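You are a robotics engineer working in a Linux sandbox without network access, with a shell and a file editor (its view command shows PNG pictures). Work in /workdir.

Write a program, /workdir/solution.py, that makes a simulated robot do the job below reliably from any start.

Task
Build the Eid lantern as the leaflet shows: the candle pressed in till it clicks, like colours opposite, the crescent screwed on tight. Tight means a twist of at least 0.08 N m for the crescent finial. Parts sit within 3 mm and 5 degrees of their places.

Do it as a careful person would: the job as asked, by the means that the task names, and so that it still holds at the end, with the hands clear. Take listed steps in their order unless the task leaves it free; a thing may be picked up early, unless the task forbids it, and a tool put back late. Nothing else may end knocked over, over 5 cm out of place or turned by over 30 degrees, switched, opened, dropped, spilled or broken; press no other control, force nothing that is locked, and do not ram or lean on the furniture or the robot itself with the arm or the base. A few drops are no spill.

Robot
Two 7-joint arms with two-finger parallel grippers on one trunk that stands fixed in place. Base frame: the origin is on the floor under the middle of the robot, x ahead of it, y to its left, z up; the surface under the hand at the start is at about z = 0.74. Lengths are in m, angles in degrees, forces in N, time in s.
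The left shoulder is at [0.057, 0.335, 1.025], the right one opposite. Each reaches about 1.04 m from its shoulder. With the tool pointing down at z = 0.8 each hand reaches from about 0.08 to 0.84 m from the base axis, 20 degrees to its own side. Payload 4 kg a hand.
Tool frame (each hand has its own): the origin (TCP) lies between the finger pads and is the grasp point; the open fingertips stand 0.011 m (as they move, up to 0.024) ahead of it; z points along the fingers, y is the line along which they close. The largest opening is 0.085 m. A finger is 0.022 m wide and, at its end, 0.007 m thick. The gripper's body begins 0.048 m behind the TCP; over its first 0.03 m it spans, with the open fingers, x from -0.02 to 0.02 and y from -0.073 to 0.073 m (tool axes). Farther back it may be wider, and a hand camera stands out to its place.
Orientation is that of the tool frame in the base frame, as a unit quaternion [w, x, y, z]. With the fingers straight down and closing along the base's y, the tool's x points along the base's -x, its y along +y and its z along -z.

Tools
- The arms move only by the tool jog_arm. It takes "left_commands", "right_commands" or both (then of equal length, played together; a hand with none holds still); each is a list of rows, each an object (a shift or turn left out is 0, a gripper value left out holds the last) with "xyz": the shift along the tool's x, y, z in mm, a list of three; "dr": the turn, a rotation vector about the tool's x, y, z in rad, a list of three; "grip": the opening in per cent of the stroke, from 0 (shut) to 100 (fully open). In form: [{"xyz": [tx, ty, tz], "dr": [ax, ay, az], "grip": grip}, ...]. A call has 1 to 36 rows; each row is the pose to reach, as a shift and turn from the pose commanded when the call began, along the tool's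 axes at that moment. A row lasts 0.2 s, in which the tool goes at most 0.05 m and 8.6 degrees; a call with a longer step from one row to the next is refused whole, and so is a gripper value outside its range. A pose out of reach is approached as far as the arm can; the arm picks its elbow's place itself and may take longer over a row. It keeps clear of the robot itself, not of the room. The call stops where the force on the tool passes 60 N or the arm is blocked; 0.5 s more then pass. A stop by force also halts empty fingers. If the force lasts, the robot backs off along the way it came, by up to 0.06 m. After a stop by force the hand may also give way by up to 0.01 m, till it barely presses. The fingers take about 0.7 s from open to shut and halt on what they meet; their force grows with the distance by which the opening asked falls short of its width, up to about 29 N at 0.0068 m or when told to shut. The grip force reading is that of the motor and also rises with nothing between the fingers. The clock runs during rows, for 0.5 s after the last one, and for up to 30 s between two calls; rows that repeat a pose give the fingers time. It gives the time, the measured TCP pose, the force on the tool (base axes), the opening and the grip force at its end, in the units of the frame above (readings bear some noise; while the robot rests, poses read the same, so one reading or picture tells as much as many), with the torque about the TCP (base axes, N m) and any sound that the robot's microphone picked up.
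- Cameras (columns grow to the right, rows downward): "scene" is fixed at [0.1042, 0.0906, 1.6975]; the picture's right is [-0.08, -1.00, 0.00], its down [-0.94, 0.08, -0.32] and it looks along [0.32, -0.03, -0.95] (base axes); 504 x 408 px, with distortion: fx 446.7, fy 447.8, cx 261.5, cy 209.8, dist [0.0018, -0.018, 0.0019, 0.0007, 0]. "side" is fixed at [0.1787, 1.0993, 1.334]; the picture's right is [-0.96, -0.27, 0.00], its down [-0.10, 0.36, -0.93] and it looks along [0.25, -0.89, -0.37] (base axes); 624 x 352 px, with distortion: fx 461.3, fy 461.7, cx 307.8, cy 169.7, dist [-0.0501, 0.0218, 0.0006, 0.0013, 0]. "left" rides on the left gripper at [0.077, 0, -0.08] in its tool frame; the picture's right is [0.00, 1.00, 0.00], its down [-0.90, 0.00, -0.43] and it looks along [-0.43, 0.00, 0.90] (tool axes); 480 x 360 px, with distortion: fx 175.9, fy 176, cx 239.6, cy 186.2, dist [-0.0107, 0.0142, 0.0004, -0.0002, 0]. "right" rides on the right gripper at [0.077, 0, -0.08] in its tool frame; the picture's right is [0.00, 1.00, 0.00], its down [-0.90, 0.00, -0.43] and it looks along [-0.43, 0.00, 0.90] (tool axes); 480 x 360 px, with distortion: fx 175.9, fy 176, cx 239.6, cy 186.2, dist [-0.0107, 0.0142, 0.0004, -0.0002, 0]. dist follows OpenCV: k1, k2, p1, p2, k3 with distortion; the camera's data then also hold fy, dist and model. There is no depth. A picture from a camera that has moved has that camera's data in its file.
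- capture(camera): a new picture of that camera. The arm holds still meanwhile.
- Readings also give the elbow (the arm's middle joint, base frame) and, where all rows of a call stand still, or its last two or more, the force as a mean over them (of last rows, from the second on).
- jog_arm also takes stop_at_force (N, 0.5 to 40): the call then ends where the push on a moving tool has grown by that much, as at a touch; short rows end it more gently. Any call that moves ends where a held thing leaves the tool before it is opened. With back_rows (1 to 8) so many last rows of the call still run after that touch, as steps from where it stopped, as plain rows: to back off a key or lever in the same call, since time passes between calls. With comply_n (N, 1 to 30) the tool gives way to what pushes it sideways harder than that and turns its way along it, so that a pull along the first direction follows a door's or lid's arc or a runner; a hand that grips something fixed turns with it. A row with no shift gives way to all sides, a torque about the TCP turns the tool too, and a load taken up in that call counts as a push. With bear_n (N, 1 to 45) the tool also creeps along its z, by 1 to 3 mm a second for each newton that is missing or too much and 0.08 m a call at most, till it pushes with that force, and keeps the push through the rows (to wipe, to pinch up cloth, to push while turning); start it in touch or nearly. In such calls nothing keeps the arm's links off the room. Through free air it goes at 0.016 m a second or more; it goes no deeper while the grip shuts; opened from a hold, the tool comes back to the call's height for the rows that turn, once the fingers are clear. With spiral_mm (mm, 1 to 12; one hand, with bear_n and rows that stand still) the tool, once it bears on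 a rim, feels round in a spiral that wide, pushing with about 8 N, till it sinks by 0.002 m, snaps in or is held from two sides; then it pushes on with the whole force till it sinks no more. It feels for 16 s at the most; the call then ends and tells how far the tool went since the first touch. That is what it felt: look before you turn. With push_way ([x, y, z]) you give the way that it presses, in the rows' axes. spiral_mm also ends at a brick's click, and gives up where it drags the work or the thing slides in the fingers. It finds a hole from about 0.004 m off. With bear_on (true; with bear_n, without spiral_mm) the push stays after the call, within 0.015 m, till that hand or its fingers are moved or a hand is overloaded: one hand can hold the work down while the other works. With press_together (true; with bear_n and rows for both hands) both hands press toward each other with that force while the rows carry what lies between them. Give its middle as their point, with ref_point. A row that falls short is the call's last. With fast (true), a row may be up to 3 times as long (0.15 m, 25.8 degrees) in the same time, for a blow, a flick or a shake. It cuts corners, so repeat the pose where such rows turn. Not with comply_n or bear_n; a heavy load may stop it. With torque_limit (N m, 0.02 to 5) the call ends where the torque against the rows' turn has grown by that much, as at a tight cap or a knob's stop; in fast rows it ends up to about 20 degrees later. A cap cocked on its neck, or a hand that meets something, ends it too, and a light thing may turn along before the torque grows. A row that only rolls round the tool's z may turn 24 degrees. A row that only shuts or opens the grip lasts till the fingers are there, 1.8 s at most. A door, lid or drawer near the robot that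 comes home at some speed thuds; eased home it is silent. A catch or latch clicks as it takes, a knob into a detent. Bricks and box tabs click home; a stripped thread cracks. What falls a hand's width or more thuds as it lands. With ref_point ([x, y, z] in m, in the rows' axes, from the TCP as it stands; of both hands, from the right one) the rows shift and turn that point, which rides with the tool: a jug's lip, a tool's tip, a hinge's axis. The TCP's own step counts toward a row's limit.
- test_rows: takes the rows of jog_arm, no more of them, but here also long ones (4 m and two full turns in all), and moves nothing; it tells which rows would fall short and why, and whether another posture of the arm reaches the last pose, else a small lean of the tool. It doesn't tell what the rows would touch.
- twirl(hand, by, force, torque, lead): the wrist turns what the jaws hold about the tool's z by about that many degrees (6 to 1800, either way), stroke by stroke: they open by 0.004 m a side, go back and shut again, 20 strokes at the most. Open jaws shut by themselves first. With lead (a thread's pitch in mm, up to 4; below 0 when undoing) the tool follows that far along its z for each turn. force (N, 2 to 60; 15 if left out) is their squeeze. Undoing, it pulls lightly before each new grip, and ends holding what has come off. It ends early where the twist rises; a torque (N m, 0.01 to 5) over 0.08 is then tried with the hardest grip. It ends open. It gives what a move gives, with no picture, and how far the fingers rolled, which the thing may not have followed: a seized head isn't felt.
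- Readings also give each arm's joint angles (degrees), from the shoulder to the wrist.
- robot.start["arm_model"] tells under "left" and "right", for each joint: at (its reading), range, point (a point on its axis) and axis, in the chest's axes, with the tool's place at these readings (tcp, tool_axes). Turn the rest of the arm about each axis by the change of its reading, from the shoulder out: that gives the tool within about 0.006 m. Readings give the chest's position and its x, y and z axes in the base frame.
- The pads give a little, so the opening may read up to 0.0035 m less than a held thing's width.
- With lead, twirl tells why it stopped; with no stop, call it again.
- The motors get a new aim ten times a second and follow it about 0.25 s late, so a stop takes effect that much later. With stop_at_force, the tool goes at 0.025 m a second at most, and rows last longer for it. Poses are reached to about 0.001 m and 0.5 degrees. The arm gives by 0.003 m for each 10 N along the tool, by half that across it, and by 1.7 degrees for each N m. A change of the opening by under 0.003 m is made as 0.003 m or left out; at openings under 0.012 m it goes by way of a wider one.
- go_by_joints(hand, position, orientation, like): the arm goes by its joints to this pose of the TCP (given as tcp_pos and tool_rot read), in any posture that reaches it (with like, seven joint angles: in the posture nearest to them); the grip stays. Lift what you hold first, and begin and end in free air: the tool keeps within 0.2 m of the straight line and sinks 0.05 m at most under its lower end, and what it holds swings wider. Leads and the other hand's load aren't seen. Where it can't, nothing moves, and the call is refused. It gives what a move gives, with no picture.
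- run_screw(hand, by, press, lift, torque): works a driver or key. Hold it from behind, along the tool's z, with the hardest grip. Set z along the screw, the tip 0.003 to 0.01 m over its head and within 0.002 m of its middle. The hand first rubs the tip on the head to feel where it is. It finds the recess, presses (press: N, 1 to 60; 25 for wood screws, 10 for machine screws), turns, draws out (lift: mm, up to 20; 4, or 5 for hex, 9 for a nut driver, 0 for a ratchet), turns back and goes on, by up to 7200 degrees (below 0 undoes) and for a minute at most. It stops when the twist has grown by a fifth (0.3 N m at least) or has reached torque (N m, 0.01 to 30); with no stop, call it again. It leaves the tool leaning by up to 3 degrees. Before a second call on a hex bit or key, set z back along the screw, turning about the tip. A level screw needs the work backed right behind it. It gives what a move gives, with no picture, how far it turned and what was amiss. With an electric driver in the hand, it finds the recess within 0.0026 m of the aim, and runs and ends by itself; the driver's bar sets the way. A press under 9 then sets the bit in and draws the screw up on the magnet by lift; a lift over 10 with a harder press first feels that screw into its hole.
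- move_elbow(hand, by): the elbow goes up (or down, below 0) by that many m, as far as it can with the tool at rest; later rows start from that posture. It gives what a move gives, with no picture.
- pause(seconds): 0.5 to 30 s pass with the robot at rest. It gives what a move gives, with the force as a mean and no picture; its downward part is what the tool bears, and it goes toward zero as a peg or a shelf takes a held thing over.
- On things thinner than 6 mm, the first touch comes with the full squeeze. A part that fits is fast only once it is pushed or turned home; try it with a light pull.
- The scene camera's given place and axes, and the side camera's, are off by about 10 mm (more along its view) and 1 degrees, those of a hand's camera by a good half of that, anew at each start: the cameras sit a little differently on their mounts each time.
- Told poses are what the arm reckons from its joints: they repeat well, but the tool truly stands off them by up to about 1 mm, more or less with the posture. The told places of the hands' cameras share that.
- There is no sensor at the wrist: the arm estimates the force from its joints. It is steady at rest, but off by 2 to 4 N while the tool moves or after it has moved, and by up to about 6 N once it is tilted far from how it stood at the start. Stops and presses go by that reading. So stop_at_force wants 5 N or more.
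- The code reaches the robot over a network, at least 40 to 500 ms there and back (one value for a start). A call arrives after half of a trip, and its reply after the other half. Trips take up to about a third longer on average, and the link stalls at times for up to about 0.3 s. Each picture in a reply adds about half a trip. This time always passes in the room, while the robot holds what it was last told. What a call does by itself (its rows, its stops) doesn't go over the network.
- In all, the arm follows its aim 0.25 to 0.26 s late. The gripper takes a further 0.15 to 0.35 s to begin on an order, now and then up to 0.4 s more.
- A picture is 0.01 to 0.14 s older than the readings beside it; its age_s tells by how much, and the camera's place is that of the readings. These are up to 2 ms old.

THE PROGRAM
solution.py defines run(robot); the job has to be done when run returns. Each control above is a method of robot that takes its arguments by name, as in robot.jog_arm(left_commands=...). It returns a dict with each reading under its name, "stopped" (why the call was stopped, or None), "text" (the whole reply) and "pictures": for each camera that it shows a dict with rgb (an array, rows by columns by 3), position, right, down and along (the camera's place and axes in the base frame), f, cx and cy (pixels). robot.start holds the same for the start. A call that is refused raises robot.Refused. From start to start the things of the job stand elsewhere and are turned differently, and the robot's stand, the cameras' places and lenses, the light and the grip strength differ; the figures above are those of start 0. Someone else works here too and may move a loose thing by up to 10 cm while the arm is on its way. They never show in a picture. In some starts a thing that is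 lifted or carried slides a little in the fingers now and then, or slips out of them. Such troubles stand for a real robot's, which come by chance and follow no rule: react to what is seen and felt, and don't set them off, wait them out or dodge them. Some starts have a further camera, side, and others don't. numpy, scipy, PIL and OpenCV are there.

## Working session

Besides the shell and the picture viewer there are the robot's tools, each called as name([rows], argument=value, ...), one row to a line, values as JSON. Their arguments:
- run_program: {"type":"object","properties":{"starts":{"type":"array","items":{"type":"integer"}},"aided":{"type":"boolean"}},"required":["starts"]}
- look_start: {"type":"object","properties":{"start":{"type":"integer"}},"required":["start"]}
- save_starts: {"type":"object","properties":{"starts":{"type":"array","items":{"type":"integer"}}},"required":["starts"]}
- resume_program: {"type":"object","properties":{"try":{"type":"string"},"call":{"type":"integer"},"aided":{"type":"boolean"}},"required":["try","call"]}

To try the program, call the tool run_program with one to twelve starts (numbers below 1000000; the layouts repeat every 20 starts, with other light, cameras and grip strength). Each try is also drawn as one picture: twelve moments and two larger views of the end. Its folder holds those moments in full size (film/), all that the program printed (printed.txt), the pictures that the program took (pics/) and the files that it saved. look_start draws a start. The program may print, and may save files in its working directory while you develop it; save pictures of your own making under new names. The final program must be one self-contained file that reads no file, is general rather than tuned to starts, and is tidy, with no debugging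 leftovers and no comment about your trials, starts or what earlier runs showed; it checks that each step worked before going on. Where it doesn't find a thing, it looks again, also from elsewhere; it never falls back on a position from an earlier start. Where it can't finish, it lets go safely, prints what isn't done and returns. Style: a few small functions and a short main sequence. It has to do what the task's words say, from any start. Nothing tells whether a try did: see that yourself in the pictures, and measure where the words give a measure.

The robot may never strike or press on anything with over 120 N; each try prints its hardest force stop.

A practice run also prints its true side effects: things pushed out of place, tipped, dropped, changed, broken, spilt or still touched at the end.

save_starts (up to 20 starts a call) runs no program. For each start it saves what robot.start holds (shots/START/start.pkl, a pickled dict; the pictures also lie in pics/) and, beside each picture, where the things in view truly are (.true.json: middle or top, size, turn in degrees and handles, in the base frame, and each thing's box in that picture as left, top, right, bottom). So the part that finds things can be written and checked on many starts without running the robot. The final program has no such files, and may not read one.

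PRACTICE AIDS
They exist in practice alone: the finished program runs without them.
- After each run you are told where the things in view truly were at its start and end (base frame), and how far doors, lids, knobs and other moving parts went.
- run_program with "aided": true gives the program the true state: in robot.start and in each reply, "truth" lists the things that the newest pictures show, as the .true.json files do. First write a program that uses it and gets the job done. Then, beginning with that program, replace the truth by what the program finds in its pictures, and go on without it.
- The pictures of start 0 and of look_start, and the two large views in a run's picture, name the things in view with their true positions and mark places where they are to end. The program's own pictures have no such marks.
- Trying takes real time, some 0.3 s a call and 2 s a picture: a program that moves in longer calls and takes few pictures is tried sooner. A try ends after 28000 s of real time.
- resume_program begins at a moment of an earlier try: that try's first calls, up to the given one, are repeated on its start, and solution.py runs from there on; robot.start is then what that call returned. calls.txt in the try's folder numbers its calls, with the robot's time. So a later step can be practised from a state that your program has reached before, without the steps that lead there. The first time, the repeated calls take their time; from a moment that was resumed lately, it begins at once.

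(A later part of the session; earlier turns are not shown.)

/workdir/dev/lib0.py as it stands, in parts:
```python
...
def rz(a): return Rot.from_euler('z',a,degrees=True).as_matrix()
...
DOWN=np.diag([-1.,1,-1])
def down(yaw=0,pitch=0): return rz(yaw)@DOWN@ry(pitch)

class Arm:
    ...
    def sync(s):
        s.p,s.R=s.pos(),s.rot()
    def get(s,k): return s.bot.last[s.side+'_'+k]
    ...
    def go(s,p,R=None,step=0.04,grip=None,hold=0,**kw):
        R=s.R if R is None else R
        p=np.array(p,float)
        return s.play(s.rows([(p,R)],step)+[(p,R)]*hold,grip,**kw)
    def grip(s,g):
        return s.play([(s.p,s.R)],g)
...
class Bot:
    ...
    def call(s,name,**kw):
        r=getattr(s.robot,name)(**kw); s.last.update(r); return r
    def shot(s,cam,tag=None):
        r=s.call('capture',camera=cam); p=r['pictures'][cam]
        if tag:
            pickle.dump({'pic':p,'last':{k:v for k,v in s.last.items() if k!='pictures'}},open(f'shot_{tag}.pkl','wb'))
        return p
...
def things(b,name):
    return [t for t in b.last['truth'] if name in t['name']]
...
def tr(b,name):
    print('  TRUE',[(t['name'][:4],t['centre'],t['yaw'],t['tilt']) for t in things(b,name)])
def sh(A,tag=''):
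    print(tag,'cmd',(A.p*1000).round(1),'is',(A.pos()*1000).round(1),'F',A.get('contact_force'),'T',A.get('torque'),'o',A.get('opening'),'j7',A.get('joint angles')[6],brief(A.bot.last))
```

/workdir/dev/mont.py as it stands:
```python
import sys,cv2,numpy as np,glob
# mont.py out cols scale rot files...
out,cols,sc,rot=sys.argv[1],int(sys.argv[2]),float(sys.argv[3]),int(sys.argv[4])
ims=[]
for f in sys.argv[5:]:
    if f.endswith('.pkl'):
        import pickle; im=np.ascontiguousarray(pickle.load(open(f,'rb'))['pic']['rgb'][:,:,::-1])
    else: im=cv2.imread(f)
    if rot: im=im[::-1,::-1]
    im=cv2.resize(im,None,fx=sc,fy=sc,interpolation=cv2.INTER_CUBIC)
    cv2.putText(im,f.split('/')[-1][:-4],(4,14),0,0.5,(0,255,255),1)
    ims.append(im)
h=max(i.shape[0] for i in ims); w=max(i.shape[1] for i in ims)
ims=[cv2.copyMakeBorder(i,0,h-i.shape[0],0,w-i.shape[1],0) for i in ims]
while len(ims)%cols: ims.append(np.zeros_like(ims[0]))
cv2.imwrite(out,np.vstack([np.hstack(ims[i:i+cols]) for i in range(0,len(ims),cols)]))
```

resume_program(try="005_start0", call=286, aided=true)

```text
start 0: the program ran to its end; ended at 343 s after 52 calls; force stops 0; side effects: none; picture: runs/006_start0/film.png
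truly, at the start (base frame, m): corner post middle [0.472, 0.277, 0.812], turned -90.0 degrees; corner post middle [0.472, 0.212, 0.812], turned -90.0 degrees; corner post middle [0.542, 0.277, 0.812], turned -90.0 degrees; corner post middle [0.542, 0.212, 0.812], turned -90.0 degrees; red window pane middle [0.472, -0.163, 0.797], turned -90.0 degrees; blue window pane middle [0.472, -0.263, 0.797], turned -90.0 degrees; red window pane middle [0.542, -0.263, 0.797], turned -90.0 degrees; blue window pane middle [0.542, -0.163, 0.797], turned -90.0 degrees; lantern roof middle [0.336, 0.188, 0.778], turned 121.0 degrees; battery candle middle [0.364, 0.05, 0.764], turned 23.0 degrees; crescent finial middle [0.326, -0.139, 0.759], turned 94.0 degrees; lantern jig middle [0.427, 0.007, 0.751], turned -90.0 degrees; lantern base middle [0.467, 0.007, 0.759], turned -90.0 degrees; leaflet middle [0.77, -0.041, 0.873], turned -104.0 degrees
truly, at the end (base frame, m): corner post middle [0.508, 0.048, 0.816], turned -88.0 degrees; corner post middle [0.508, -0.034, 0.816], turned -90.0 degrees; corner post middle [0.426, 0.048, 0.816], turned -90.0 degrees; corner post middle [0.426, -0.034, 0.816], turned -90.0 degrees; blue window pane middle [0.467, -0.034, 0.817], turned 0.0 degrees; red window pane middle [0.426, 0.007, 0.817], turned -90.0 degrees; blue window pane middle [0.467, 0.048, 0.817], turned 0.0 degrees; lantern roof middle [0.467, 0.007, 0.902], turned 90.0 degrees; crescent finial middle [0.331, -0.162, 0.765], turned 171.0 degrees; lantern jig middle [0.427, 0.007, 0.751], turned -90.0 degrees; lantern base middle [0.467, 0.007, 0.759], turned -90.0 degrees
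1, 0.7, 1.2] T [-0.05, -0.02, -0.06] o 0.03 j7 120.2 
press cmd [467.   7. 937.] is [466.8   6.8 938.3] F [-0.5, 1.8, 1.0] T [-0.21, -0.11, 0.0] o 0.03 j7 120.1 
press cmd [467.   7. 935.] is [466.8   6.7 936.3] F [-0.2, 1.1, 2.2] T [-0.09, -0.07, -0.01] o 0.03 j7 120.0 
press cmd [467.   7. 933.] is [466.7   6.6 934. ] F [-1.8, 1.4, 2.6] T [-0.1, -0.26, -0.03] o 0.03 j7 119.9 
press cmd [467.   7. 931.] is [466.9   6.5 933.6] F [-1.0, 1.1, 3.8] T [-0.11, -0.16, -0.04] o 0.03 j7 119.8 
press cmd [467.   7. 929.] is [466.9   6.5 933.5] F [-1.3, 0.7, 8.5] T [0.04, -0.03, -0.04] o 0.03 j7 119.8 
press cmd [467.   7. 927.] is [467.    6.5 933.5] F [-1.8, 0.5, 11.7] T [0.07, -0.03, -0.04] o 0.03 j7 119.8 
press cmd [467.   7. 925.] is [467.1   6.4 933.5] F [-2.4, 1.1, 15.1] T [0.11, -0.02, -0.04] o 0.03 j7 119.8 
  TRUE [('lant', [0.467, 0.007, 0.902], 90.0, 0)]
{'name': 'crescent finial', 'centre': [0.326, -0.137, 0.759], 'size': [0.028, 0.026, 0.038], 'yaw': 94.0, 'tilt': 90, 'foot_top_z': [0.744, 0.774]}
at cmd [ 325.7 -137.   775.1] is [ 326.2 -138.2  774.6] F [2.0, -0.4, -0.4] T [0.11, 0.27, -0.03] o 0.0467 j7 -34.2 
grip cmd [ 325.7 -137.   775.1] is [ 326.6 -137.9  774.1] F [1.1, -0.5, -0.2] T [0.14, 0.16, 0.03] o 0.0256 j7 -34.2 
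  TRUE [('cres', [0.326, -0.138, 0.759], 94.0, 90)]
 right t 330.2 cmd [ 0.33   -0.1961  0.8847] is [ 0.3304 -0.1964  0.8843] F [-0.1, -0.1, -1.9] T [-0.14, -0.02, 0.04] open 0.0256 29.1 J [-13.2, 20.6, -49.3, 125.1, 23.0, 43.3, 38.3]
 right t 332.8 cmd [ 0.33   -0.1761  0.8447] is [ 0.331  -0.1762  0.8441] F [0.9, -1.7, 1.6] T [-0.13, -0.13, 0.12] open 0.0256 28.6 J [-71.3, 88.2, -67.0, 131.3, 23.2, 26.1, 90.7]
 right t 334.1 cmd [ 0.33   -0.1761  0.7747] is [ 0.3307 -0.1764  0.7735] F [2.4, -2.5, 1.5] T [0.16, -0.1, 0.27] open 0.0256 29.3 J [-70.8, 95.9, -58.4, 127.1, 29.3, 25.2, 95.7]
  TRUE [('cres', [0.331, -0.161, 0.774], 172.0, 1)]
STOP stopped in row 1 (right hand): the force on the tool changed by as much as was asked; the commanded pose now lies on the row's line, as far along as the tool got
set cmd [ 330.8 -176.8  766.3] is [ 330.8 -176.8  766.3] F [2.7, -0.5, 2.4] T [-0.22, -0.18, 0.21] o 0.0256 j7 96.1 stopped in row 1 (right hand): the force on the tool changed by as much as was asked; the commanded pose now lies on the row's line, as far along as the tool got
  TRUE [('cres', [0.33, -0.162, 0.767], 172.0, 1)]
  TRUE [('cres', [0.331, -0.162, 0.765], 171.0, 0)]
  TRUE [('cres', [0.331, -0.162, 0.765], 171.0, 0)]
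```

```bash
cd /workdir; r=runs/006_start0; grep -v '^$' $r/printed.txt | head -14| cut -c1-230 ; python3 dev/mont.py v/a.png 3 1.4 1 $r/shot_{r3,r5,f0,f1,f2,f3,f4,f5,f6}.pkl; tail -3 $r/calls.txt
```

```text
roof cmd [336. 188. 809.] is [335.3 187.8 808.9] F [0.8, 1.6, 3.2] T [-0.26, -0.02, -0.04] o 0.0552 j7 92.9 
grip cmd [336. 188. 809.] is [335.5 187.7 809.2] F [0.1, 1.6, 5.2] T [-0.27, -0.06, -0.06] o 0.03 j7 92.9 
above cmd [467.   7. 949.] is [467.    6.9 950.3] F [0.3, 1.5, 0.2] T [-0.12, 0.09, -0.01] o 0.03 j7 120.6 
  TRUE [('lant', [0.468, 0.007, 0.919], 90.0, 0)]
press cmd [467.   7. 947.] is [467.    6.9 947.9] F [-0.7, 1.6, 1.4] T [-0.15, -0.05, 0.0] o 0.03 j7 120.5 
press cmd [467.   7. 945.] is [466.9   6.7 946.5] F [-0.6, 0.7, 1.0] T [-0.05, -0.03, -0.03] o 0.03 j7 120.4 
press cmd [467.   7. 943.] is [466.8   6.8 944. ] F [-0.6, 0.9, 1.1] T [-0.09, -0.04, -0.01] o 0.03 j7 120.3 
press cmd [467.   7. 941.] is [466.8   6.4 942.3] F [0.0, 0.9, 1.2] T [-0.07, 0.03, -0.03] o 0.03 j7 120.2 
press cmd [467.   7. 939.] is [466.8   6.9 940.3] F [-0.1, 0.7, 1.2] T [-0.05, -0.02, -0.06] o 0.03 j7 120.2 
press cmd [467.   7. 937.] is [466.8   6.8 938.3] F [-0.5, 1.8, 1.0] T [-0.21, -0.11, 0.0] o 0.03 j7 120.1 
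press cmd [467.   7. 935.] is [466.8   6.7 936.3] F [-0.2, 1.1, 2.2] T [-0.09, -0.07, -0.01] o 0.03 j7 120.0 
press cmd [467.   7. 933.] is [466.7   6.6 934. ] F [-1.8, 1.4, 2.6] T [-0.1, -0.26, -0.03] o 0.03 j7 119.9 
press cmd [467.   7. 931.] is [466.9   6.5 933.6] F [-1.0, 1.1, 3.8] T [-0.11, -0.16, -0.04] o 0.03 j7 119.8 
press cmd [467.   7. 929.] is [466.9   6.5 933.5] F [-1.3, 0.7, 8.5] T [0.04, -0.03, -0.04] o 0.03 j7 119.8 
336 338.9 s jog_arm
337 342.4 s jog_arm
338 342.5 s capture
```

View /workdir/v/a.png

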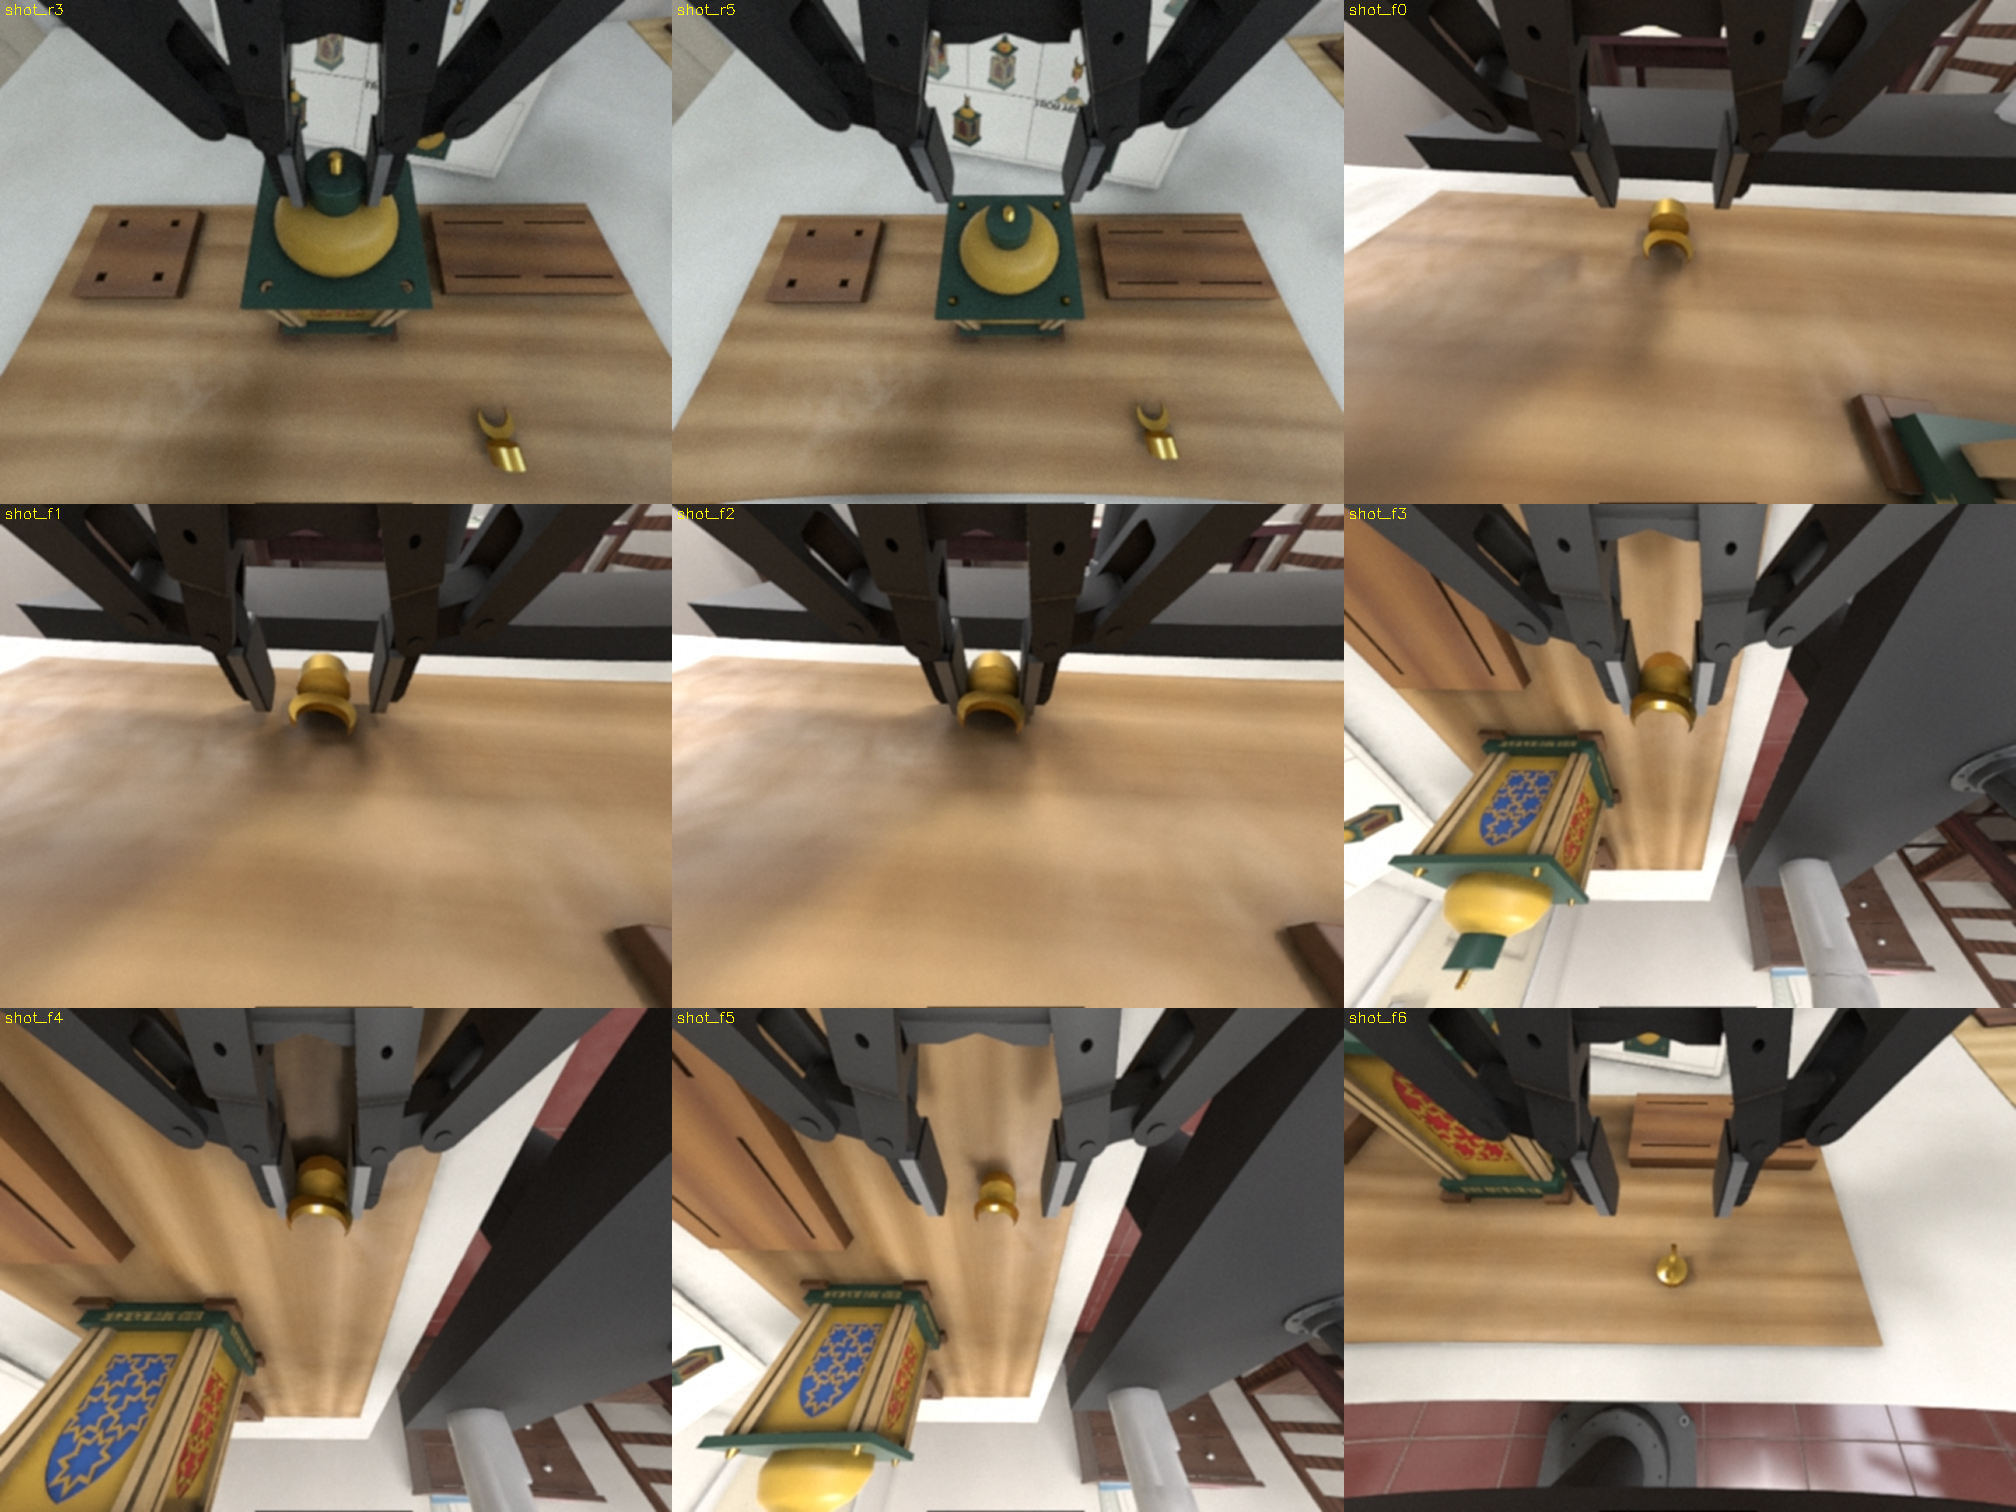

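View /workdir/runs/006_start0/film.png

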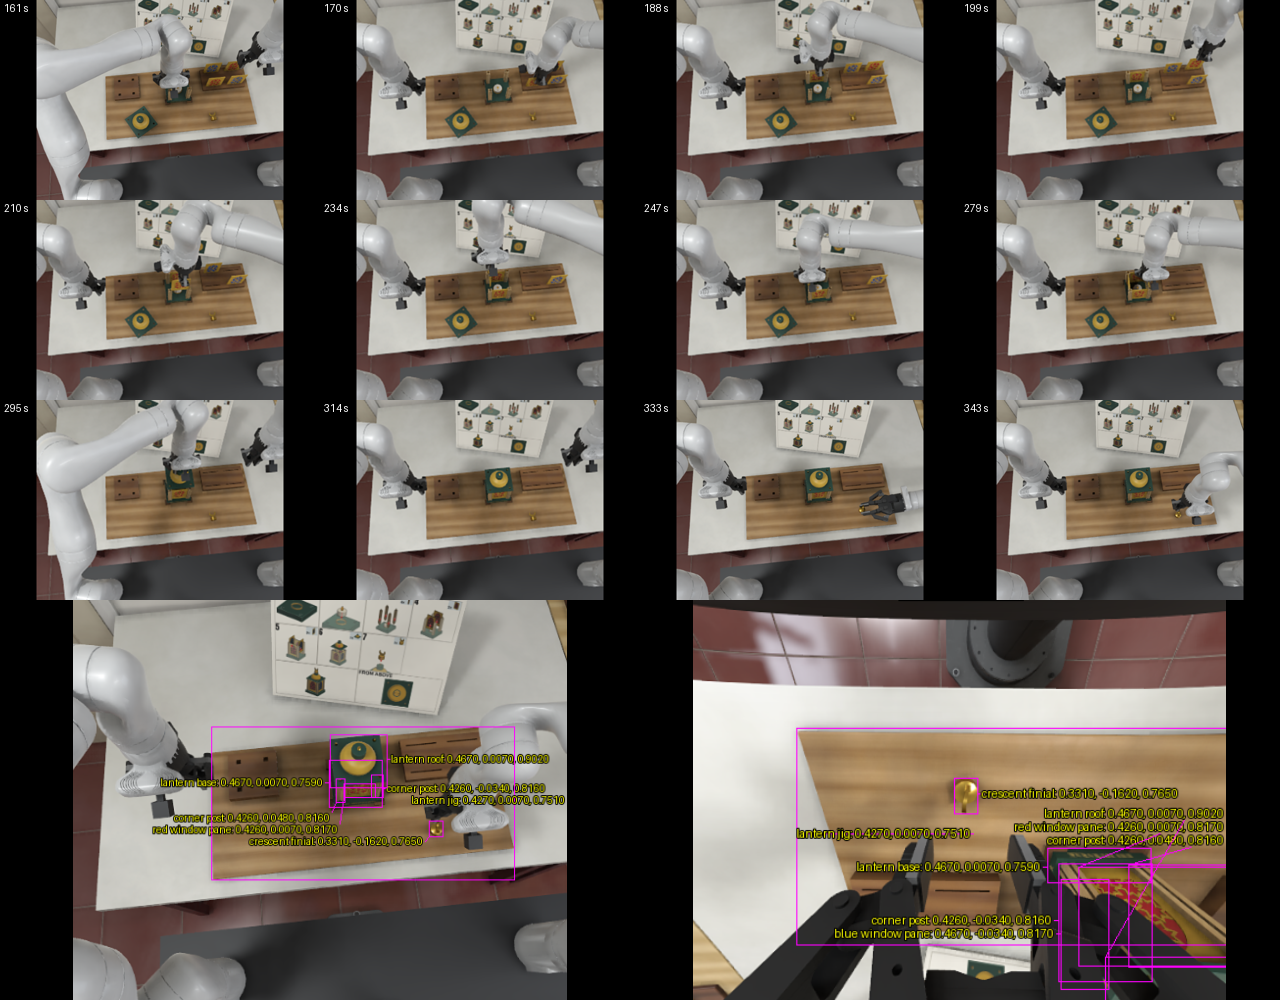

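```bash
cd /workdir; cat > dev/e6.py <<'E'
def run(robot):
    b=Bot(robot); L,R=b.L,b.Rr
    f=things(b,'finial')[0]; q=np.array(f['centre']); Y=down(-9)
    R.go([q[0],q[1],0.81],Y,grip=55); R.go([q[0],q[1],0.7715],step=0.01); sh(R,'at'); b.shot('right','g0')
    R.grip(0); sh(R,'grip'); b.shot('right','g1')
    R.go([q[0],q[1],0.99]); Y=down(-20); R.go([0.467,0.007,0.99],Y); R.go([0.467,0.007,0.966],step=0.005); b.shot('right','g2'); tr(b,'finial'); sh(R)
    for i in range(14):
        r=R.go(R.p-[0,0,0.0015]); sh(R,'press')
        if R.get('contact_force')[2]>6: break
    b.shot('right','g3'); tr(b,'finial')
    for i in range(4):
        r=b.call('twirl',hand='right',by=360,force=15,torque=0.15,lead=1.0); R.sync(); sh(R,'twirl'); print({k:v for k,v in r.items() if not k.startswith(('left','right','chest','text','truth'))}); b.shot('right',f'g4{i}'); tr(b,'finial');tr(b,'roof')
        if 'twist' in r['text'] and 'rose' in r['text']: break
    R.go(R.p+[0,0,0.05],grip=55); b.shot('right','g5'); tr(b,'finial')
E
cat dev/lib0.py dev/e6.py > solution.py
```

```text
(no output)
```

resume_program(try="006_start0", call=338, aided=true)

```text
start 0: the program ran to its end; ended at 484 s after 29 calls; force stops 0; side effects: none; picture: runs/007_start0/film.png
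truly, at the start (base frame, m): corner post middle [0.472, 0.277, 0.812], turned -90.0 degrees; corner post middle [0.472, 0.212, 0.812], turned -90.0 degrees; corner post middle [0.542, 0.277, 0.812], turned -90.0 degrees; corner post middle [0.542, 0.212, 0.812], turned -90.0 degrees; red window pane middle [0.472, -0.163, 0.797], turned -90.0 degrees; blue window pane middle [0.472, -0.263, 0.797], turned -90.0 degrees; red window pane middle [0.542, -0.263, 0.797], turned -90.0 degrees; blue window pane middle [0.542, -0.163, 0.797], turned -90.0 degrees; lantern roof middle [0.336, 0.188, 0.778], turned 121.0 degrees; battery candle middle [0.364, 0.05, 0.764], turned 23.0 degrees; crescent finial middle [0.326, -0.139, 0.759], turned 94.0 degrees; lantern jig middle [0.427, 0.007, 0.751], turned -90.0 degrees; lantern base middle [0.467, 0.007, 0.759], turned -90.0 degrees; leaflet middle [0.77, -0.041, 0.873], turned -104.0 degrees
truly, at the end (base frame, m): corner post middle [0.508, 0.048, 0.816], turned -90.0 degrees; corner post middle [0.508, -0.034, 0.816], turned -90.0 degrees; corner post middle [0.426, 0.048, 0.816], turned -90.0 degrees; corner post middle [0.426, -0.034, 0.816], turned -90.0 degrees; red window pane middle [0.508, 0.006, 0.817], turned -91.0 degrees; blue window pane middle [0.467, -0.034, 0.817], turned 0.0 degrees; red window pane middle [0.426, 0.007, 0.817], turned -91.0 degrees; blue window pane middle [0.467, 0.048, 0.817], turned -1.0 degrees; lantern roof middle [0.467, 0.007, 0.902], turned 89.0 degrees; crescent finial middle [0.467, 0.007, 0.947], turned 173.0 degrees; lantern base middle [0.467, 0.007, 0.759], turned -90.0 degrees; lantern jig middle [0.427, 0.007, 0.751], turned -90.0 degrees; leaflet middle [0.77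, -0.041, 0.873], turned -104.0 degrees
1, -0.8, -0.5] T [0.1, -0.03, -0.06] o 0.026 j7 89.5 taken
press cmd [467.    7.  964.5] is [467.6   6.7 964.8] F [0.4, -1.6, -0.7] T [0.18, 0.0, -0.1] o 0.026 j7 89.4 
press cmd [467.   7. 963.] is [467.8   7.  963.7] F [0.7, -1.5, -0.6] T [0.14, 0.05, -0.09] o 0.026 j7 89.4 
press cmd [467.    7.  961.5] is [467.8   7.  962.1] F [0.6, -1.7, -0.8] T [0.13, -0.01, -0.08] o 0.026 j7 89.3 
press cmd [467.   7. 960.] is [467.9   7.2 960.4] F [0.8, -1.5, -0.8] T [0.04, 0.05, -0.05] o 0.026 j7 89.2 
press cmd [467.    7.  958.5] is [467.3   7.  959.4] F [0.6, -1.9, -0.6] T [0.11, 0.06, -0.04] o 0.026 j7 89.2 
press cmd [467.   7. 957.] is [467.4   6.9 957.8] F [0.4, -2.2, -0.2] T [0.16, 0.06, -0.02] o 0.026 j7 89.1 
press cmd [467.    7.  955.5] is [467.4   7.1 957.8] F [0.2, -2.6, 3.2] T [0.11, 0.07, -0.03] o 0.026 j7 89.1 
press cmd [467.   7. 954.] is [467.4   7.3 957.8] F [0.2, -2.8, 5.0] T [0.11, 0.11, -0.04] o 0.026 j7 89.1 
press cmd [467.    7.  952.5] is [467.4   7.  957.8] F [0.5, -2.1, 8.0] T [-0.01, 0.18, -0.03] o 0.026 j7 89.1 
  TRUE [('cres', [0.467, 0.007, 0.951], 160.0, 0)]
twirl cmd [468.2   7.4 957. ] is [468.2   7.4 957. ] F [2.0, -1.0, -0.3] T [0.17, 0.36, -0.07] o 0.0392 j7 -60.4 fingers rolled: 360.0 | strokes: 3
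{'stopped': None, 'time': 382.7, 'fingers rolled': 360.0, 'strokes': 3, 'pictures': {}}
  TRUE [('cres', [0.468, 0.007, 0.95], 161.0, 0)]
  TRUE [('lant', [0.468, 0.007, 0.902], 90.0, 0)]
twirl cmd [467.1   7.7 956.6] is [467.1   7.7 956.6] F [0.5, -1.8, -1.4] T [0.27, 0.16, 0.04] o 0.0388 j7 -53.1 fingers rolled: 360.0 | strokes: 4
{'stopped': None, 'time': 416.1, 'fingers rolled': 360.0, 'strokes': 4, 'pictures': {}}
  TRUE [('cres', [0.467, 0.007, 0.949], 164.0, 0)]
  TRUE [('lant', [0.467, 0.007, 0.902], 89.0, 0)]
twirl cmd [466.6   7.6 956.5] is [466.6   7.6 956.5] F [0.8, -0.4, -0.7] T [-0.15, 0.13, 0.03] o 0.0388 j7 -52.7 fingers rolled: 360.0 | strokes: 4
{'stopped': None, 'time': 449.0, 'fingers rolled': 360.0, 'strokes': 4, 'pictures': {}}
  TRUE [('cres', [0.467, 0.007, 0.948], 168.0, 0)]
  TRUE [('lant', [0.467, 0.007, 0.902], 89.0, 0)]
twirl cmd [466.1   6.2 956.6] is [466.1   6.2 956.6] F [2.5, -0.5, -0.4] T [-0.08, 0.45, 0.06] o 0.0388 j7 -52.3 fingers rolled: 360.0 | strokes: 4
{'stopped': None, 'time': 482.4, 'fingers rolled': 360.0, 'strokes': 4, 'pictures': {}}
  TRUE [('cres', [0.467, 0.007, 0.947], 173.0, 0)]
  TRUE [('lant', [0.467, 0.007, 0.902], 89.0, 0)]
  TRUE [('cres', [0.467, 0.007, 0.947], 173.0, 0)]
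```

```bash
cd /workdir; tail -4 runs/007_start0/calls.txt; cat > dev/e7.py <<'E'
def run(robot):
    b=Bot(robot); L,R=b.L,b.Rr
    for i in range(4):
        r=b.call('twirl',hand='right',by=720,force=15,torque=0.15,lead=1.0); R.sync(); sh(R,'twirl'); print({k:v for k,v in r.items() if not k.startswith(('left','right','chest','text','truth'))}); b.shot('right',f'g4{i}'); tr(b,'finial');tr(b,'roof')
        if r['fingers rolled']<700: break
    R.grip(0); sh(R,'grip')
    for i in range(6):
        r=R.go(R.p,R.R@rz(2)); sh(R,'turn'); 
        if abs(R.get('torque')[2])>0.4: break
    b.shot('right'); tr(b,'finial');tr(b,'roof');tr(b,'base')
    R.grip(55)
    R.go(R.p+[0,0,0.05],grip=55); b.shot('right','g5'); tr(b,'finial')
    R.go([0.45,-0.13,0.95],down(-90,60)); b.shot('right','g6');tr(b,'finial');tr(b,'roof');tr(b,'base')
E
cat dev/lib0.py dev/e7.py > solution.py; sed -i 's/R.go(\[0.45,-0.13,0.95\],down(-90,60))/R.go([0.45,-0.13,1.02],down(-90,0)); R.go([0.467,-0.06,0.96],down(-90,60))/' solution.py
```

```text
364 482.4 s twirl
365 482.4 s capture
366 484.0 s jog_arm
367 484.1 s capture
```

resume_program(try="007_start0", call=365, aided=true)

```text
start 0: the program ran to its end; ended at 383 s after 16 calls; force stops 0; side effects: none; picture: runs/008_start0/film.png
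truly, at the start (base frame, m): corner post middle [0.472, 0.277, 0.812], turned -90.0 degrees; corner post middle [0.472, 0.212, 0.812], turned -90.0 degrees; corner post middle [0.542, 0.277, 0.812], turned -90.0 degrees; corner post middle [0.542, 0.212, 0.812], turned -90.0 degrees; red window pane middle [0.472, -0.163, 0.797], turned -90.0 degrees; blue window pane middle [0.472, -0.263, 0.797], turned -90.0 degrees; red window pane middle [0.542, -0.263, 0.797], turned -90.0 degrees; blue window pane middle [0.542, -0.163, 0.797], turned -90.0 degrees; lantern roof middle [0.336, 0.188, 0.778], turned 121.0 degrees; battery candle middle [0.364, 0.05, 0.764], turned 23.0 degrees; crescent finial middle [0.326, -0.139, 0.759], turned 94.0 degrees; lantern jig middle [0.427, 0.007, 0.751], turned -90.0 degrees; lantern base middle [0.467, 0.007, 0.759], turned -90.0 degrees; leaflet middle [0.77, -0.041, 0.873], turned -104.0 degrees
truly, at the end (base frame, m): corner post middle [0.508, 0.048, 0.816], turned -88.0 degrees; corner post middle [0.508, -0.034, 0.816], turned -90.0 degrees; corner post middle [0.426, 0.048, 0.816], turned -90.0 degrees; corner post middle [0.426, -0.034, 0.816], turned -90.0 degrees; blue window pane middle [0.467, -0.034, 0.817], turned 0.0 degrees; red window pane middle [0.426, 0.007, 0.817], turned -90.0 degrees; blue window pane middle [0.467, 0.048, 0.817], turned 0.0 degrees; lantern roof middle [0.467, 0.007, 0.902], turned 90.0 degrees; crescent finial middle [0.331, -0.161, 0.765], turned -180.0 degrees; lantern base middle [0.467, 0.007, 0.759], turned -90.0 degrees; lantern jig middle [0.427, 0.007, 0.751], turned -90.0 degrees; leaflet middle [0.77, -0.041, 0.873], turned -104.0 degrees
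twirl cmd [ 349.  -139.7  952.8] is [ 349.  -139.7  952.8] F [0.4, 0.2, 0.7] T [0.03, 0.14, 0.12] o 0.0 j7 94.7 fingers rolled: 0.0 | strokes: 0 | stopped: the jaws are shut, and hold nothing
{'stopped': 'the jaws are shut, and hold nothing', 'time': 369.8, 'fingers rolled': 0.0, 'strokes': 0, 'pictures': {}}
  TRUE [('cres', [0.331, -0.161, 0.765], -180.0, 0)]
  TRUE [('lant', [0.467, 0.007, 0.902], 90.0, 0)]
grip cmd [ 349.  -139.7  952.8] is [ 349.  -139.7  952.8] F [0.4, 0.2, 0.7] T [0.03, 0.13, 0.11] o 0.0 j7 94.7 
turn cmd [ 349.  -139.7  952.8] is [ 349.4 -139.7  952.6] F [0.7, -0.1, -0.5] T [0.04, 0.27, 0.11] o 0.0 j7 93.2 
turn cmd [ 349.  -139.7  952.8] is [ 348.3 -139.4  952.4] F [1.3, -0.8, -0.6] T [-0.05, 0.45, 0.1] o 0.0 j7 91.5 
turn cmd [ 349.  -139.7  952.8] is [ 348.6 -140.3  952.2] F [1.6, -0.2, -1.0] T [-0.11, 0.56, 0.07] o 0.0 j7 90.3 
turn cmd [ 349.  -139.7  952.8] is [ 348.7 -140.4  952.2] F [0.8, 0.2, -0.8] T [-0.12, 0.35, 0.11] o 0.0 j7 88.9 
turn cmd [ 349.  -139.7  952.8] is [ 348.9 -139.6  952.5] F [0.7, 0.9, 0.1] T [-0.18, 0.29, 0.08] o 0.0 j7 87.2 
turn cmd [ 349.  -139.7  952.8] is [ 348.8 -139.5  952.5] F [0.7, 0.8, -0.2] T [-0.11, 0.25, -0.01] o 0.0 j7 85.8 
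  TRUE [('cres', [0.331, -0.161, 0.765], -180.0, 0)]
  TRUE [('lant', [0.467, 0.007, 0.902], 90.0, 0)]
  TRUE [('lant', [0.467, 0.007, 0.759], -90.0, 0)]
  TRUE [('cres', [0.331, -0.161, 0.765], -180.0, 0)]
  TRUE [('cres', [0.331, -0.161, 0.765], -180.0, 0)]
  TRUE [('lant', [0.467, 0.007, 0.902], 90.0, 0)]
  TRUE [('lant', [0.467, 0.007, 0.759], -90.0, 0)]
```

```bash
cd /workdir; sed -n '280,370p' runs/008_start0/calls.txt | tr '\n' ';'; echo;  sed -n '280,370p' runs/007_start0/calls.txt | tr '\n' ';'; cat > dev/e7.py <<'E'
def run(robot):
    b=Bot(robot); L,R=b.L,b.Rr
    f=things(b,'finial')[0]; q=np.array(f['centre']); Y=down(-9); sh(R,'start')
    R.go([q[0],q[1],0.81],Y,grip=55); R.go([q[0],q[1],0.7725],step=0.01); sh(R,'at')
    R.grip(0); sh(R,'grip')
    R.go([q[0],q[1],0.99]); Y=down(-20); R.go([0.467,0.007,0.99],Y); R.go([0.467,0.007,0.966],step=0.005)
    R.go([0.467,0.007,0.945],stop_at_force=6); sh(R,'touch');  b.shot('right','g3'); tr(b,'finial')
    for i in range(4):
        r=b.call('twirl',hand='right',by=1440,force=15,torque=0.15,lead=1.0); R.sync(); sh(R,'twirl'); print({k:v for k,v in r.items() if not k.startswith(('left','right','chest','text','truth'))}); b.shot('right',f'g4{i}'); tr(b,'finial');tr(b,'roof')
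        if r['fingers rolled']<1400: break
    R.grip(0); sh(R,'grip')
    for i in range(6):
        r=R.go(R.p,R.R@rz(2)); sh(R,'turn'); 
        if abs(R.get('torque')[2])>0.4: break
    b.shot('right'); tr(b,'finial');tr(b,'roof');tr(b,'base')
    R.grip(55)
    R.go(R.p+[0,0,0.05],grip=55); b.shot('right','g5'); tr(b,'finial')
    R.go([0.45,-0.13,1.02],down(-90,0)); R.go([0.467,-0.06,0.96],down(-90,60)); b.shot('right','g6');tr(b,'finial');tr(b,'roof');tr(b,'base')
E
cat dev/lib0.py dev/e7.py > solution.py
```

```text
280 279.3 s jog_arm;281 279.4 s capture;282 280.6 s jog_arm;283 281.8 s jog_arm;284 281.9 s capture;285 283.1 s jog_arm;286 284.9 s jog_arm;287 286.5 s jog_arm;288 287.7 s jog_arm;289 289.0 s jog_arm;290 289.1 s capture;291 290.9 s jog_arm;292 291.0 s capture;293 292.6 s jog_arm;294 292.7 s capture;295 295.3 s jog_arm;296 297.1 s jog_arm;297 297.2 s capture;298 298.0 s jog_arm;299 298.8 s jog_arm;300 299.6 s jog_arm;301 300.6 s jog_arm;302 301.4 s jog_arm;303 302.1 s jog_arm;304 302.9 s jog_arm;305 303.7 s jog_arm;306 304.5 s jog_arm;307 305.3 s jog_arm;308 306.1 s jog_arm;309 306.9 s jog_arm;310 307.0 s capture;311 309.2 s jog_arm;312 310.5 s jog_arm;313 310.6 s capture;314 310.8 s capture;315 314.0 s jog_arm;316 317.2 s jog_arm;317 320.2 s jog_arm;318 321.4 s jog_arm;319 322.3 s jog_arm;320 322.4 s capture;321 324.1 s jog_arm;322 324.2 s capture;323 325.9 s jog_arm;324 326.0 s capture;325 327.2 s jog_arm;326 330.2 s jog_arm;327 332.8 s jog_arm;328 332.9 s capture;329 333.1 s capture;330 334.1 s jog_arm;331 335.4 s jog_arm;332 335.5 s capture;333 336.7 s jog_arm;334 337.7 s jog_arm;335 337.8 s capture;336 338.9 s jog_arm;337 342.4 s jog_arm;338 342.5 s capture;339 343.6 s jog_arm;340 345.0 s jog_arm;341 345.1 s capture;342 347.1 s jog_arm;343 347.1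 s capture;344 349.0 s jog_arm;345 349.7 s jog_arm;346 351.3 s jog_arm;347 351.4 s capture;348 352.2 s jog_arm;349 353.0 s jog_arm;350 353.8 s jog_arm;351 354.6 s jog_arm;352 355.4 s jog_arm;353 356.2 s jog_arm;354 357.0 s jog_arm;355 357.8 s jog_arm;356 358.6 s jog_arm;357 358.7 s capture;358 360.8 s twirl;359 360.9 s capture;360 363.1 s twirl;361 363.1 s capture;362 365.3 s twirl;363 365.4 s capture;364 367.5 s twirl;365 367.6 s capture;366 369.8 s twirl;367 369.9 s capture;368 370.7 s jog_arm;369 371.5 s jog_arm;370 372.3 s jog_arm;
280 279.3 s jog_arm;281 279.4 s capture;282 280.6 s jog_arm;283 281.8 s jog_arm;284 281.9 s capture;285 283.1 s jog_arm;286 284.9 s jog_arm;287 286.5 s jog_arm;288 287.7 s jog_arm;289 289.0 s jog_arm;290 289.1 s capture;291 290.9 s jog_arm;292 291.0 s capture;293 292.6 s jog_arm;294 292.7 s capture;295 295.3 s jog_arm;296 297.1 s jog_arm;297 297.2 s capture;298 298.0 s jog_arm;299 298.8 s jog_arm;300 299.6 s jog_arm;301 300.6 s jog_arm;302 301.4 s jog_arm;303 302.1 s jog_arm;304 302.9 s jog_arm;305 303.7 s jog_arm;306 304.5 s jog_arm;307 305.3 s jog_arm;308 306.1 s jog_arm;309 306.9 s jog_arm;310 307.0 s capture;311 309.2 s jog_arm;312 310.5 s jog_arm;313 310.6 s capture;314 310.8 s capture;315 314.0 s jog_arm;316 317.2 s jog_arm;317 320.2 s jog_arm;318 321.4 s jog_arm;319 322.3 s jog_arm;320 322.4 s capture;321 324.1 s jog_arm;322 324.2 s capture;323 325.9 s jog_arm;324 326.0 s capture;325 327.2 s jog_arm;326 330.2 s jog_arm;327 332.8 s jog_arm;328 332.9 s capture;329 333.1 s capture;330 334.1 s jog_arm;331 335.4 s jog_arm;332 335.5 s capture;333 336.7 s jog_arm;334 337.7 s jog_arm;335 337.8 s capture;336 338.9 s jog_arm;337 342.4 s jog_arm;338 342.5 s capture;339 343.6 s jog_arm;340 345.0 s jog_arm;341 345.1 s capture;342 347.1 s jog_arm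;343 347.1 s capture;344 349.0 s jog_arm;345 350.8 s jog_arm;346 352.4 s jog_arm;347 352.5 s capture;348 353.3 s jog_arm;349 354.1 s jog_arm;350 354.9 s jog_arm;351 355.7 s jog_arm;352 356.5 s jog_arm;353 357.3 s jog_arm;354 358.1 s jog_arm;355 358.9 s jog_arm;356 359.7 s jog_arm;357 359.8 s capture;358 382.7 s twirl;359 382.8 s capture;360 416.1 s twirl;361 416.2 s capture;362 449.0 s twirl;363 449.1 s capture;364 482.4 s twirl;365 482.4 s capture;366 484.0 s jog_arm;367 484.1 s capture;
```

resume_program(try="006_start0", call=338, aided=true)

```text
start 0: the program ran to its end; ended at 430 s after 24 calls; force stops 0; side effects: none; picture: runs/009_start0/film.png
truly, at the start (base frame, m): corner post middle [0.472, 0.277, 0.812], turned -90.0 degrees; corner post middle [0.472, 0.212, 0.812], turned -90.0 degrees; corner post middle [0.542, 0.277, 0.812], turned -90.0 degrees; corner post middle [0.542, 0.212, 0.812], turned -90.0 degrees; red window pane middle [0.472, -0.163, 0.797], turned -90.0 degrees; blue window pane middle [0.472, -0.263, 0.797], turned -90.0 degrees; red window pane middle [0.542, -0.263, 0.797], turned -90.0 degrees; blue window pane middle [0.542, -0.163, 0.797], turned -90.0 degrees; lantern roof middle [0.336, 0.188, 0.778], turned 121.0 degrees; battery candle middle [0.364, 0.05, 0.764], turned 23.0 degrees; crescent finial middle [0.326, -0.139, 0.759], turned 94.0 degrees; lantern jig middle [0.427, 0.007, 0.751], turned -90.0 degrees; lantern base middle [0.467, 0.007, 0.759], turned -90.0 degrees; leaflet middle [0.77, -0.041, 0.873], turned -104.0 degrees
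truly, at the end (base frame, m): corner post middle [0.508, 0.048, 0.816], turned -90.0 degrees; corner post middle [0.508, -0.034, 0.816], turned -90.0 degrees; corner post middle [0.426, 0.048, 0.816], turned -90.0 degrees; corner post middle [0.426, -0.034, 0.816], turned -90.0 degrees; red window pane middle [0.426, 0.008, 0.817], turned -91.0 degrees; blue window pane middle [0.467, 0.048, 0.817], turned -1.0 degrees; lantern roof middle [0.467, 0.007, 0.902], turned 89.0 degrees; crescent finial middle [0.467, 0.007, 0.948], turned -145.0 degrees; lantern base middle [0.467, 0.007, 0.759], turned -90.0 degrees; lantern jig middle [0.427, 0.007, 0.751], turned -90.0 degrees; leaflet middle [0.77, -0.041, 0.873], turned -104.0 degrees
start cmd [ 330.1 -161.   876.4] is [ 330.1 -161.   876.4] F [0.6, -1.4, -1.1] T [0.09, -0.01, 0.03] o 0.0467 j7 95.0 taken
at cmd [ 331.  -162.   772.5] is [ 330.9 -161.7  772.1] F [0.8, 1.2, 1.6] T [-0.31, 0.13, -0.02] o 0.0467 j7 72.0 
grip cmd [ 331.  -162.   772.5] is [ 330.7 -161.8  771.8] F [0.7, 1.5, 1.8] T [-0.31, 0.1, -0.01] o 0.026 j7 71.6 
STOP stopped in row 1 (right hand): the force on the tool changed by as much as was asked; the commanded pose now lies on the row's line, as far along as the tool got
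touch cmd [467.    7.9 958.1] is [467.    7.9 958.1] F [1.1, -1.1, -0.6] T [0.09, 0.2, 0.01] o 0.0256 j7 89.1 stopped in row 1 (right hand): the force on the tool changed by as much as was asked; the commanded pose now lies on the row's line, as far along as the tool got
  TRUE [('cres', [0.467, 0.007, 0.951], 170.0, 0)]
twirl cmd [465.2   7.6 957.2] is [465.2   7.6 957.2] F [0.0, -1.4, -1.3] T [0.12, 0.25, -0.13] o 0.0388 j7 -175.2 fingers rolled: 1030.0 | strokes: 6
{'stopped': None, 'time': 418.5, 'fingers rolled': 1030.0, 'strokes': 6, 'pictures': {}}
  TRUE [('cres', [0.467, 0.007, 0.948], -135.0, 0)]
  TRUE [('lant', [0.467, 0.007, 0.902], 89.0, 0)]
grip cmd [465.2   7.6 957.2] is [465.    7.9 956.6] F [0.2, -1.9, -1.6] T [0.19, 0.26, -0.18] o 0.0256 j7 -175.1 
turn cmd [465.2   7.6 957.2] is [465.1   7.9 956.7] F [1.0, -1.6, -3.5] T [-0.02, 0.28, -0.13] o 0.0256 j7 -175.4 
turn cmd [465.2   7.6 957.2] is [465.1   8.  956.6] F [0.1, -1.5, -3.3] T [-0.14, 0.16, 0.0] o 0.0256 j7 -175.2 
turn cmd [465.2   7.6 957.2] is [465.    7.7 956.6] F [0.2, -1.5, -2.4] T [-0.06, -0.03, 0.04] o 0.0256 j7 -175.5 
turn cmd [465.2   7.6 957.2] is [464.8   7.8 956.6] F [0.4, -1.5, -1.9] T [0.09, 0.06, -0.02] o 0.0256 j7 -175.3 
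turn cmd [465.2   7.6 957.2] is [464.9   7.8 956.6] F [1.2, -1.2, -1.4] T [0.0, 0.35, -0.02] o 0.0256 j7 -175.6 
turn cmd [465.2   7.6 957.2] is [464.7   8.  956.6] F [2.2, -0.9, -1.6] T [0.09, 0.45, 0.05] o 0.0256 j7 -175.4 
  TRUE [('cres', [0.466, 0.008, 0.948], -146.0, 0)]
  TRUE [('lant', [0.466, 0.008, 0.903], 88.0, 0)]
  TRUE [('lant', [0.467, 0.007, 0.759], -90.0, 0)]
  TRUE [('cres', [0.467, 0.007, 0.948], -145.0, 0)]
  TRUE [('cres', [0.467, 0.007, 0.948], -145.0, 0)]
  TRUE [('lant', [0.467, 0.007, 0.902], 89.0, 0)]
  TRUE [('lant', [0.467, 0.007, 0.759], -90.0, 0)]
```

```bash
cd /workdir; python3 - <<'E'
s=open('dev/e7.py').read()
s=s.replace("for i in range(4):\n        r=b.call('twirl',hand='right',by=1440","z=R.p[2]\n    for i in range(8):\n        r=b.call('twirl',hand='right',by=720").replace("if r['fingers rolled']<1400: break","if r['fingers rolled']<700: break\n        z-=0.002; R.go([0.467,0.007,z],Rot.from_euler('z',np.arctan2(-R.R[1,0],-R.R[0,0])).as_matrix()@DOWN); sh(R,'recentre')")
s=s.replace("    R.grip(0); sh(R,'grip')\n    for i in range(6)","    R.go(R.p,R.R@rz(-30)); R.grip(0); sh(R,'grip')\n    for i in range(6)")
s=s.replace("R.go([0.45,-0.13,1.02],down(-90,0)); R.go([0.467,-0.06,0.96],down(-90,60)); b.shot('right','g6');tr(b,'finial');tr(b,'roof');tr(b,'base')","")
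open('dev/e7.py','w').write(s)
E
cat dev/lib0.py dev/e7.py > solution.py
```

```text
(no output)
```

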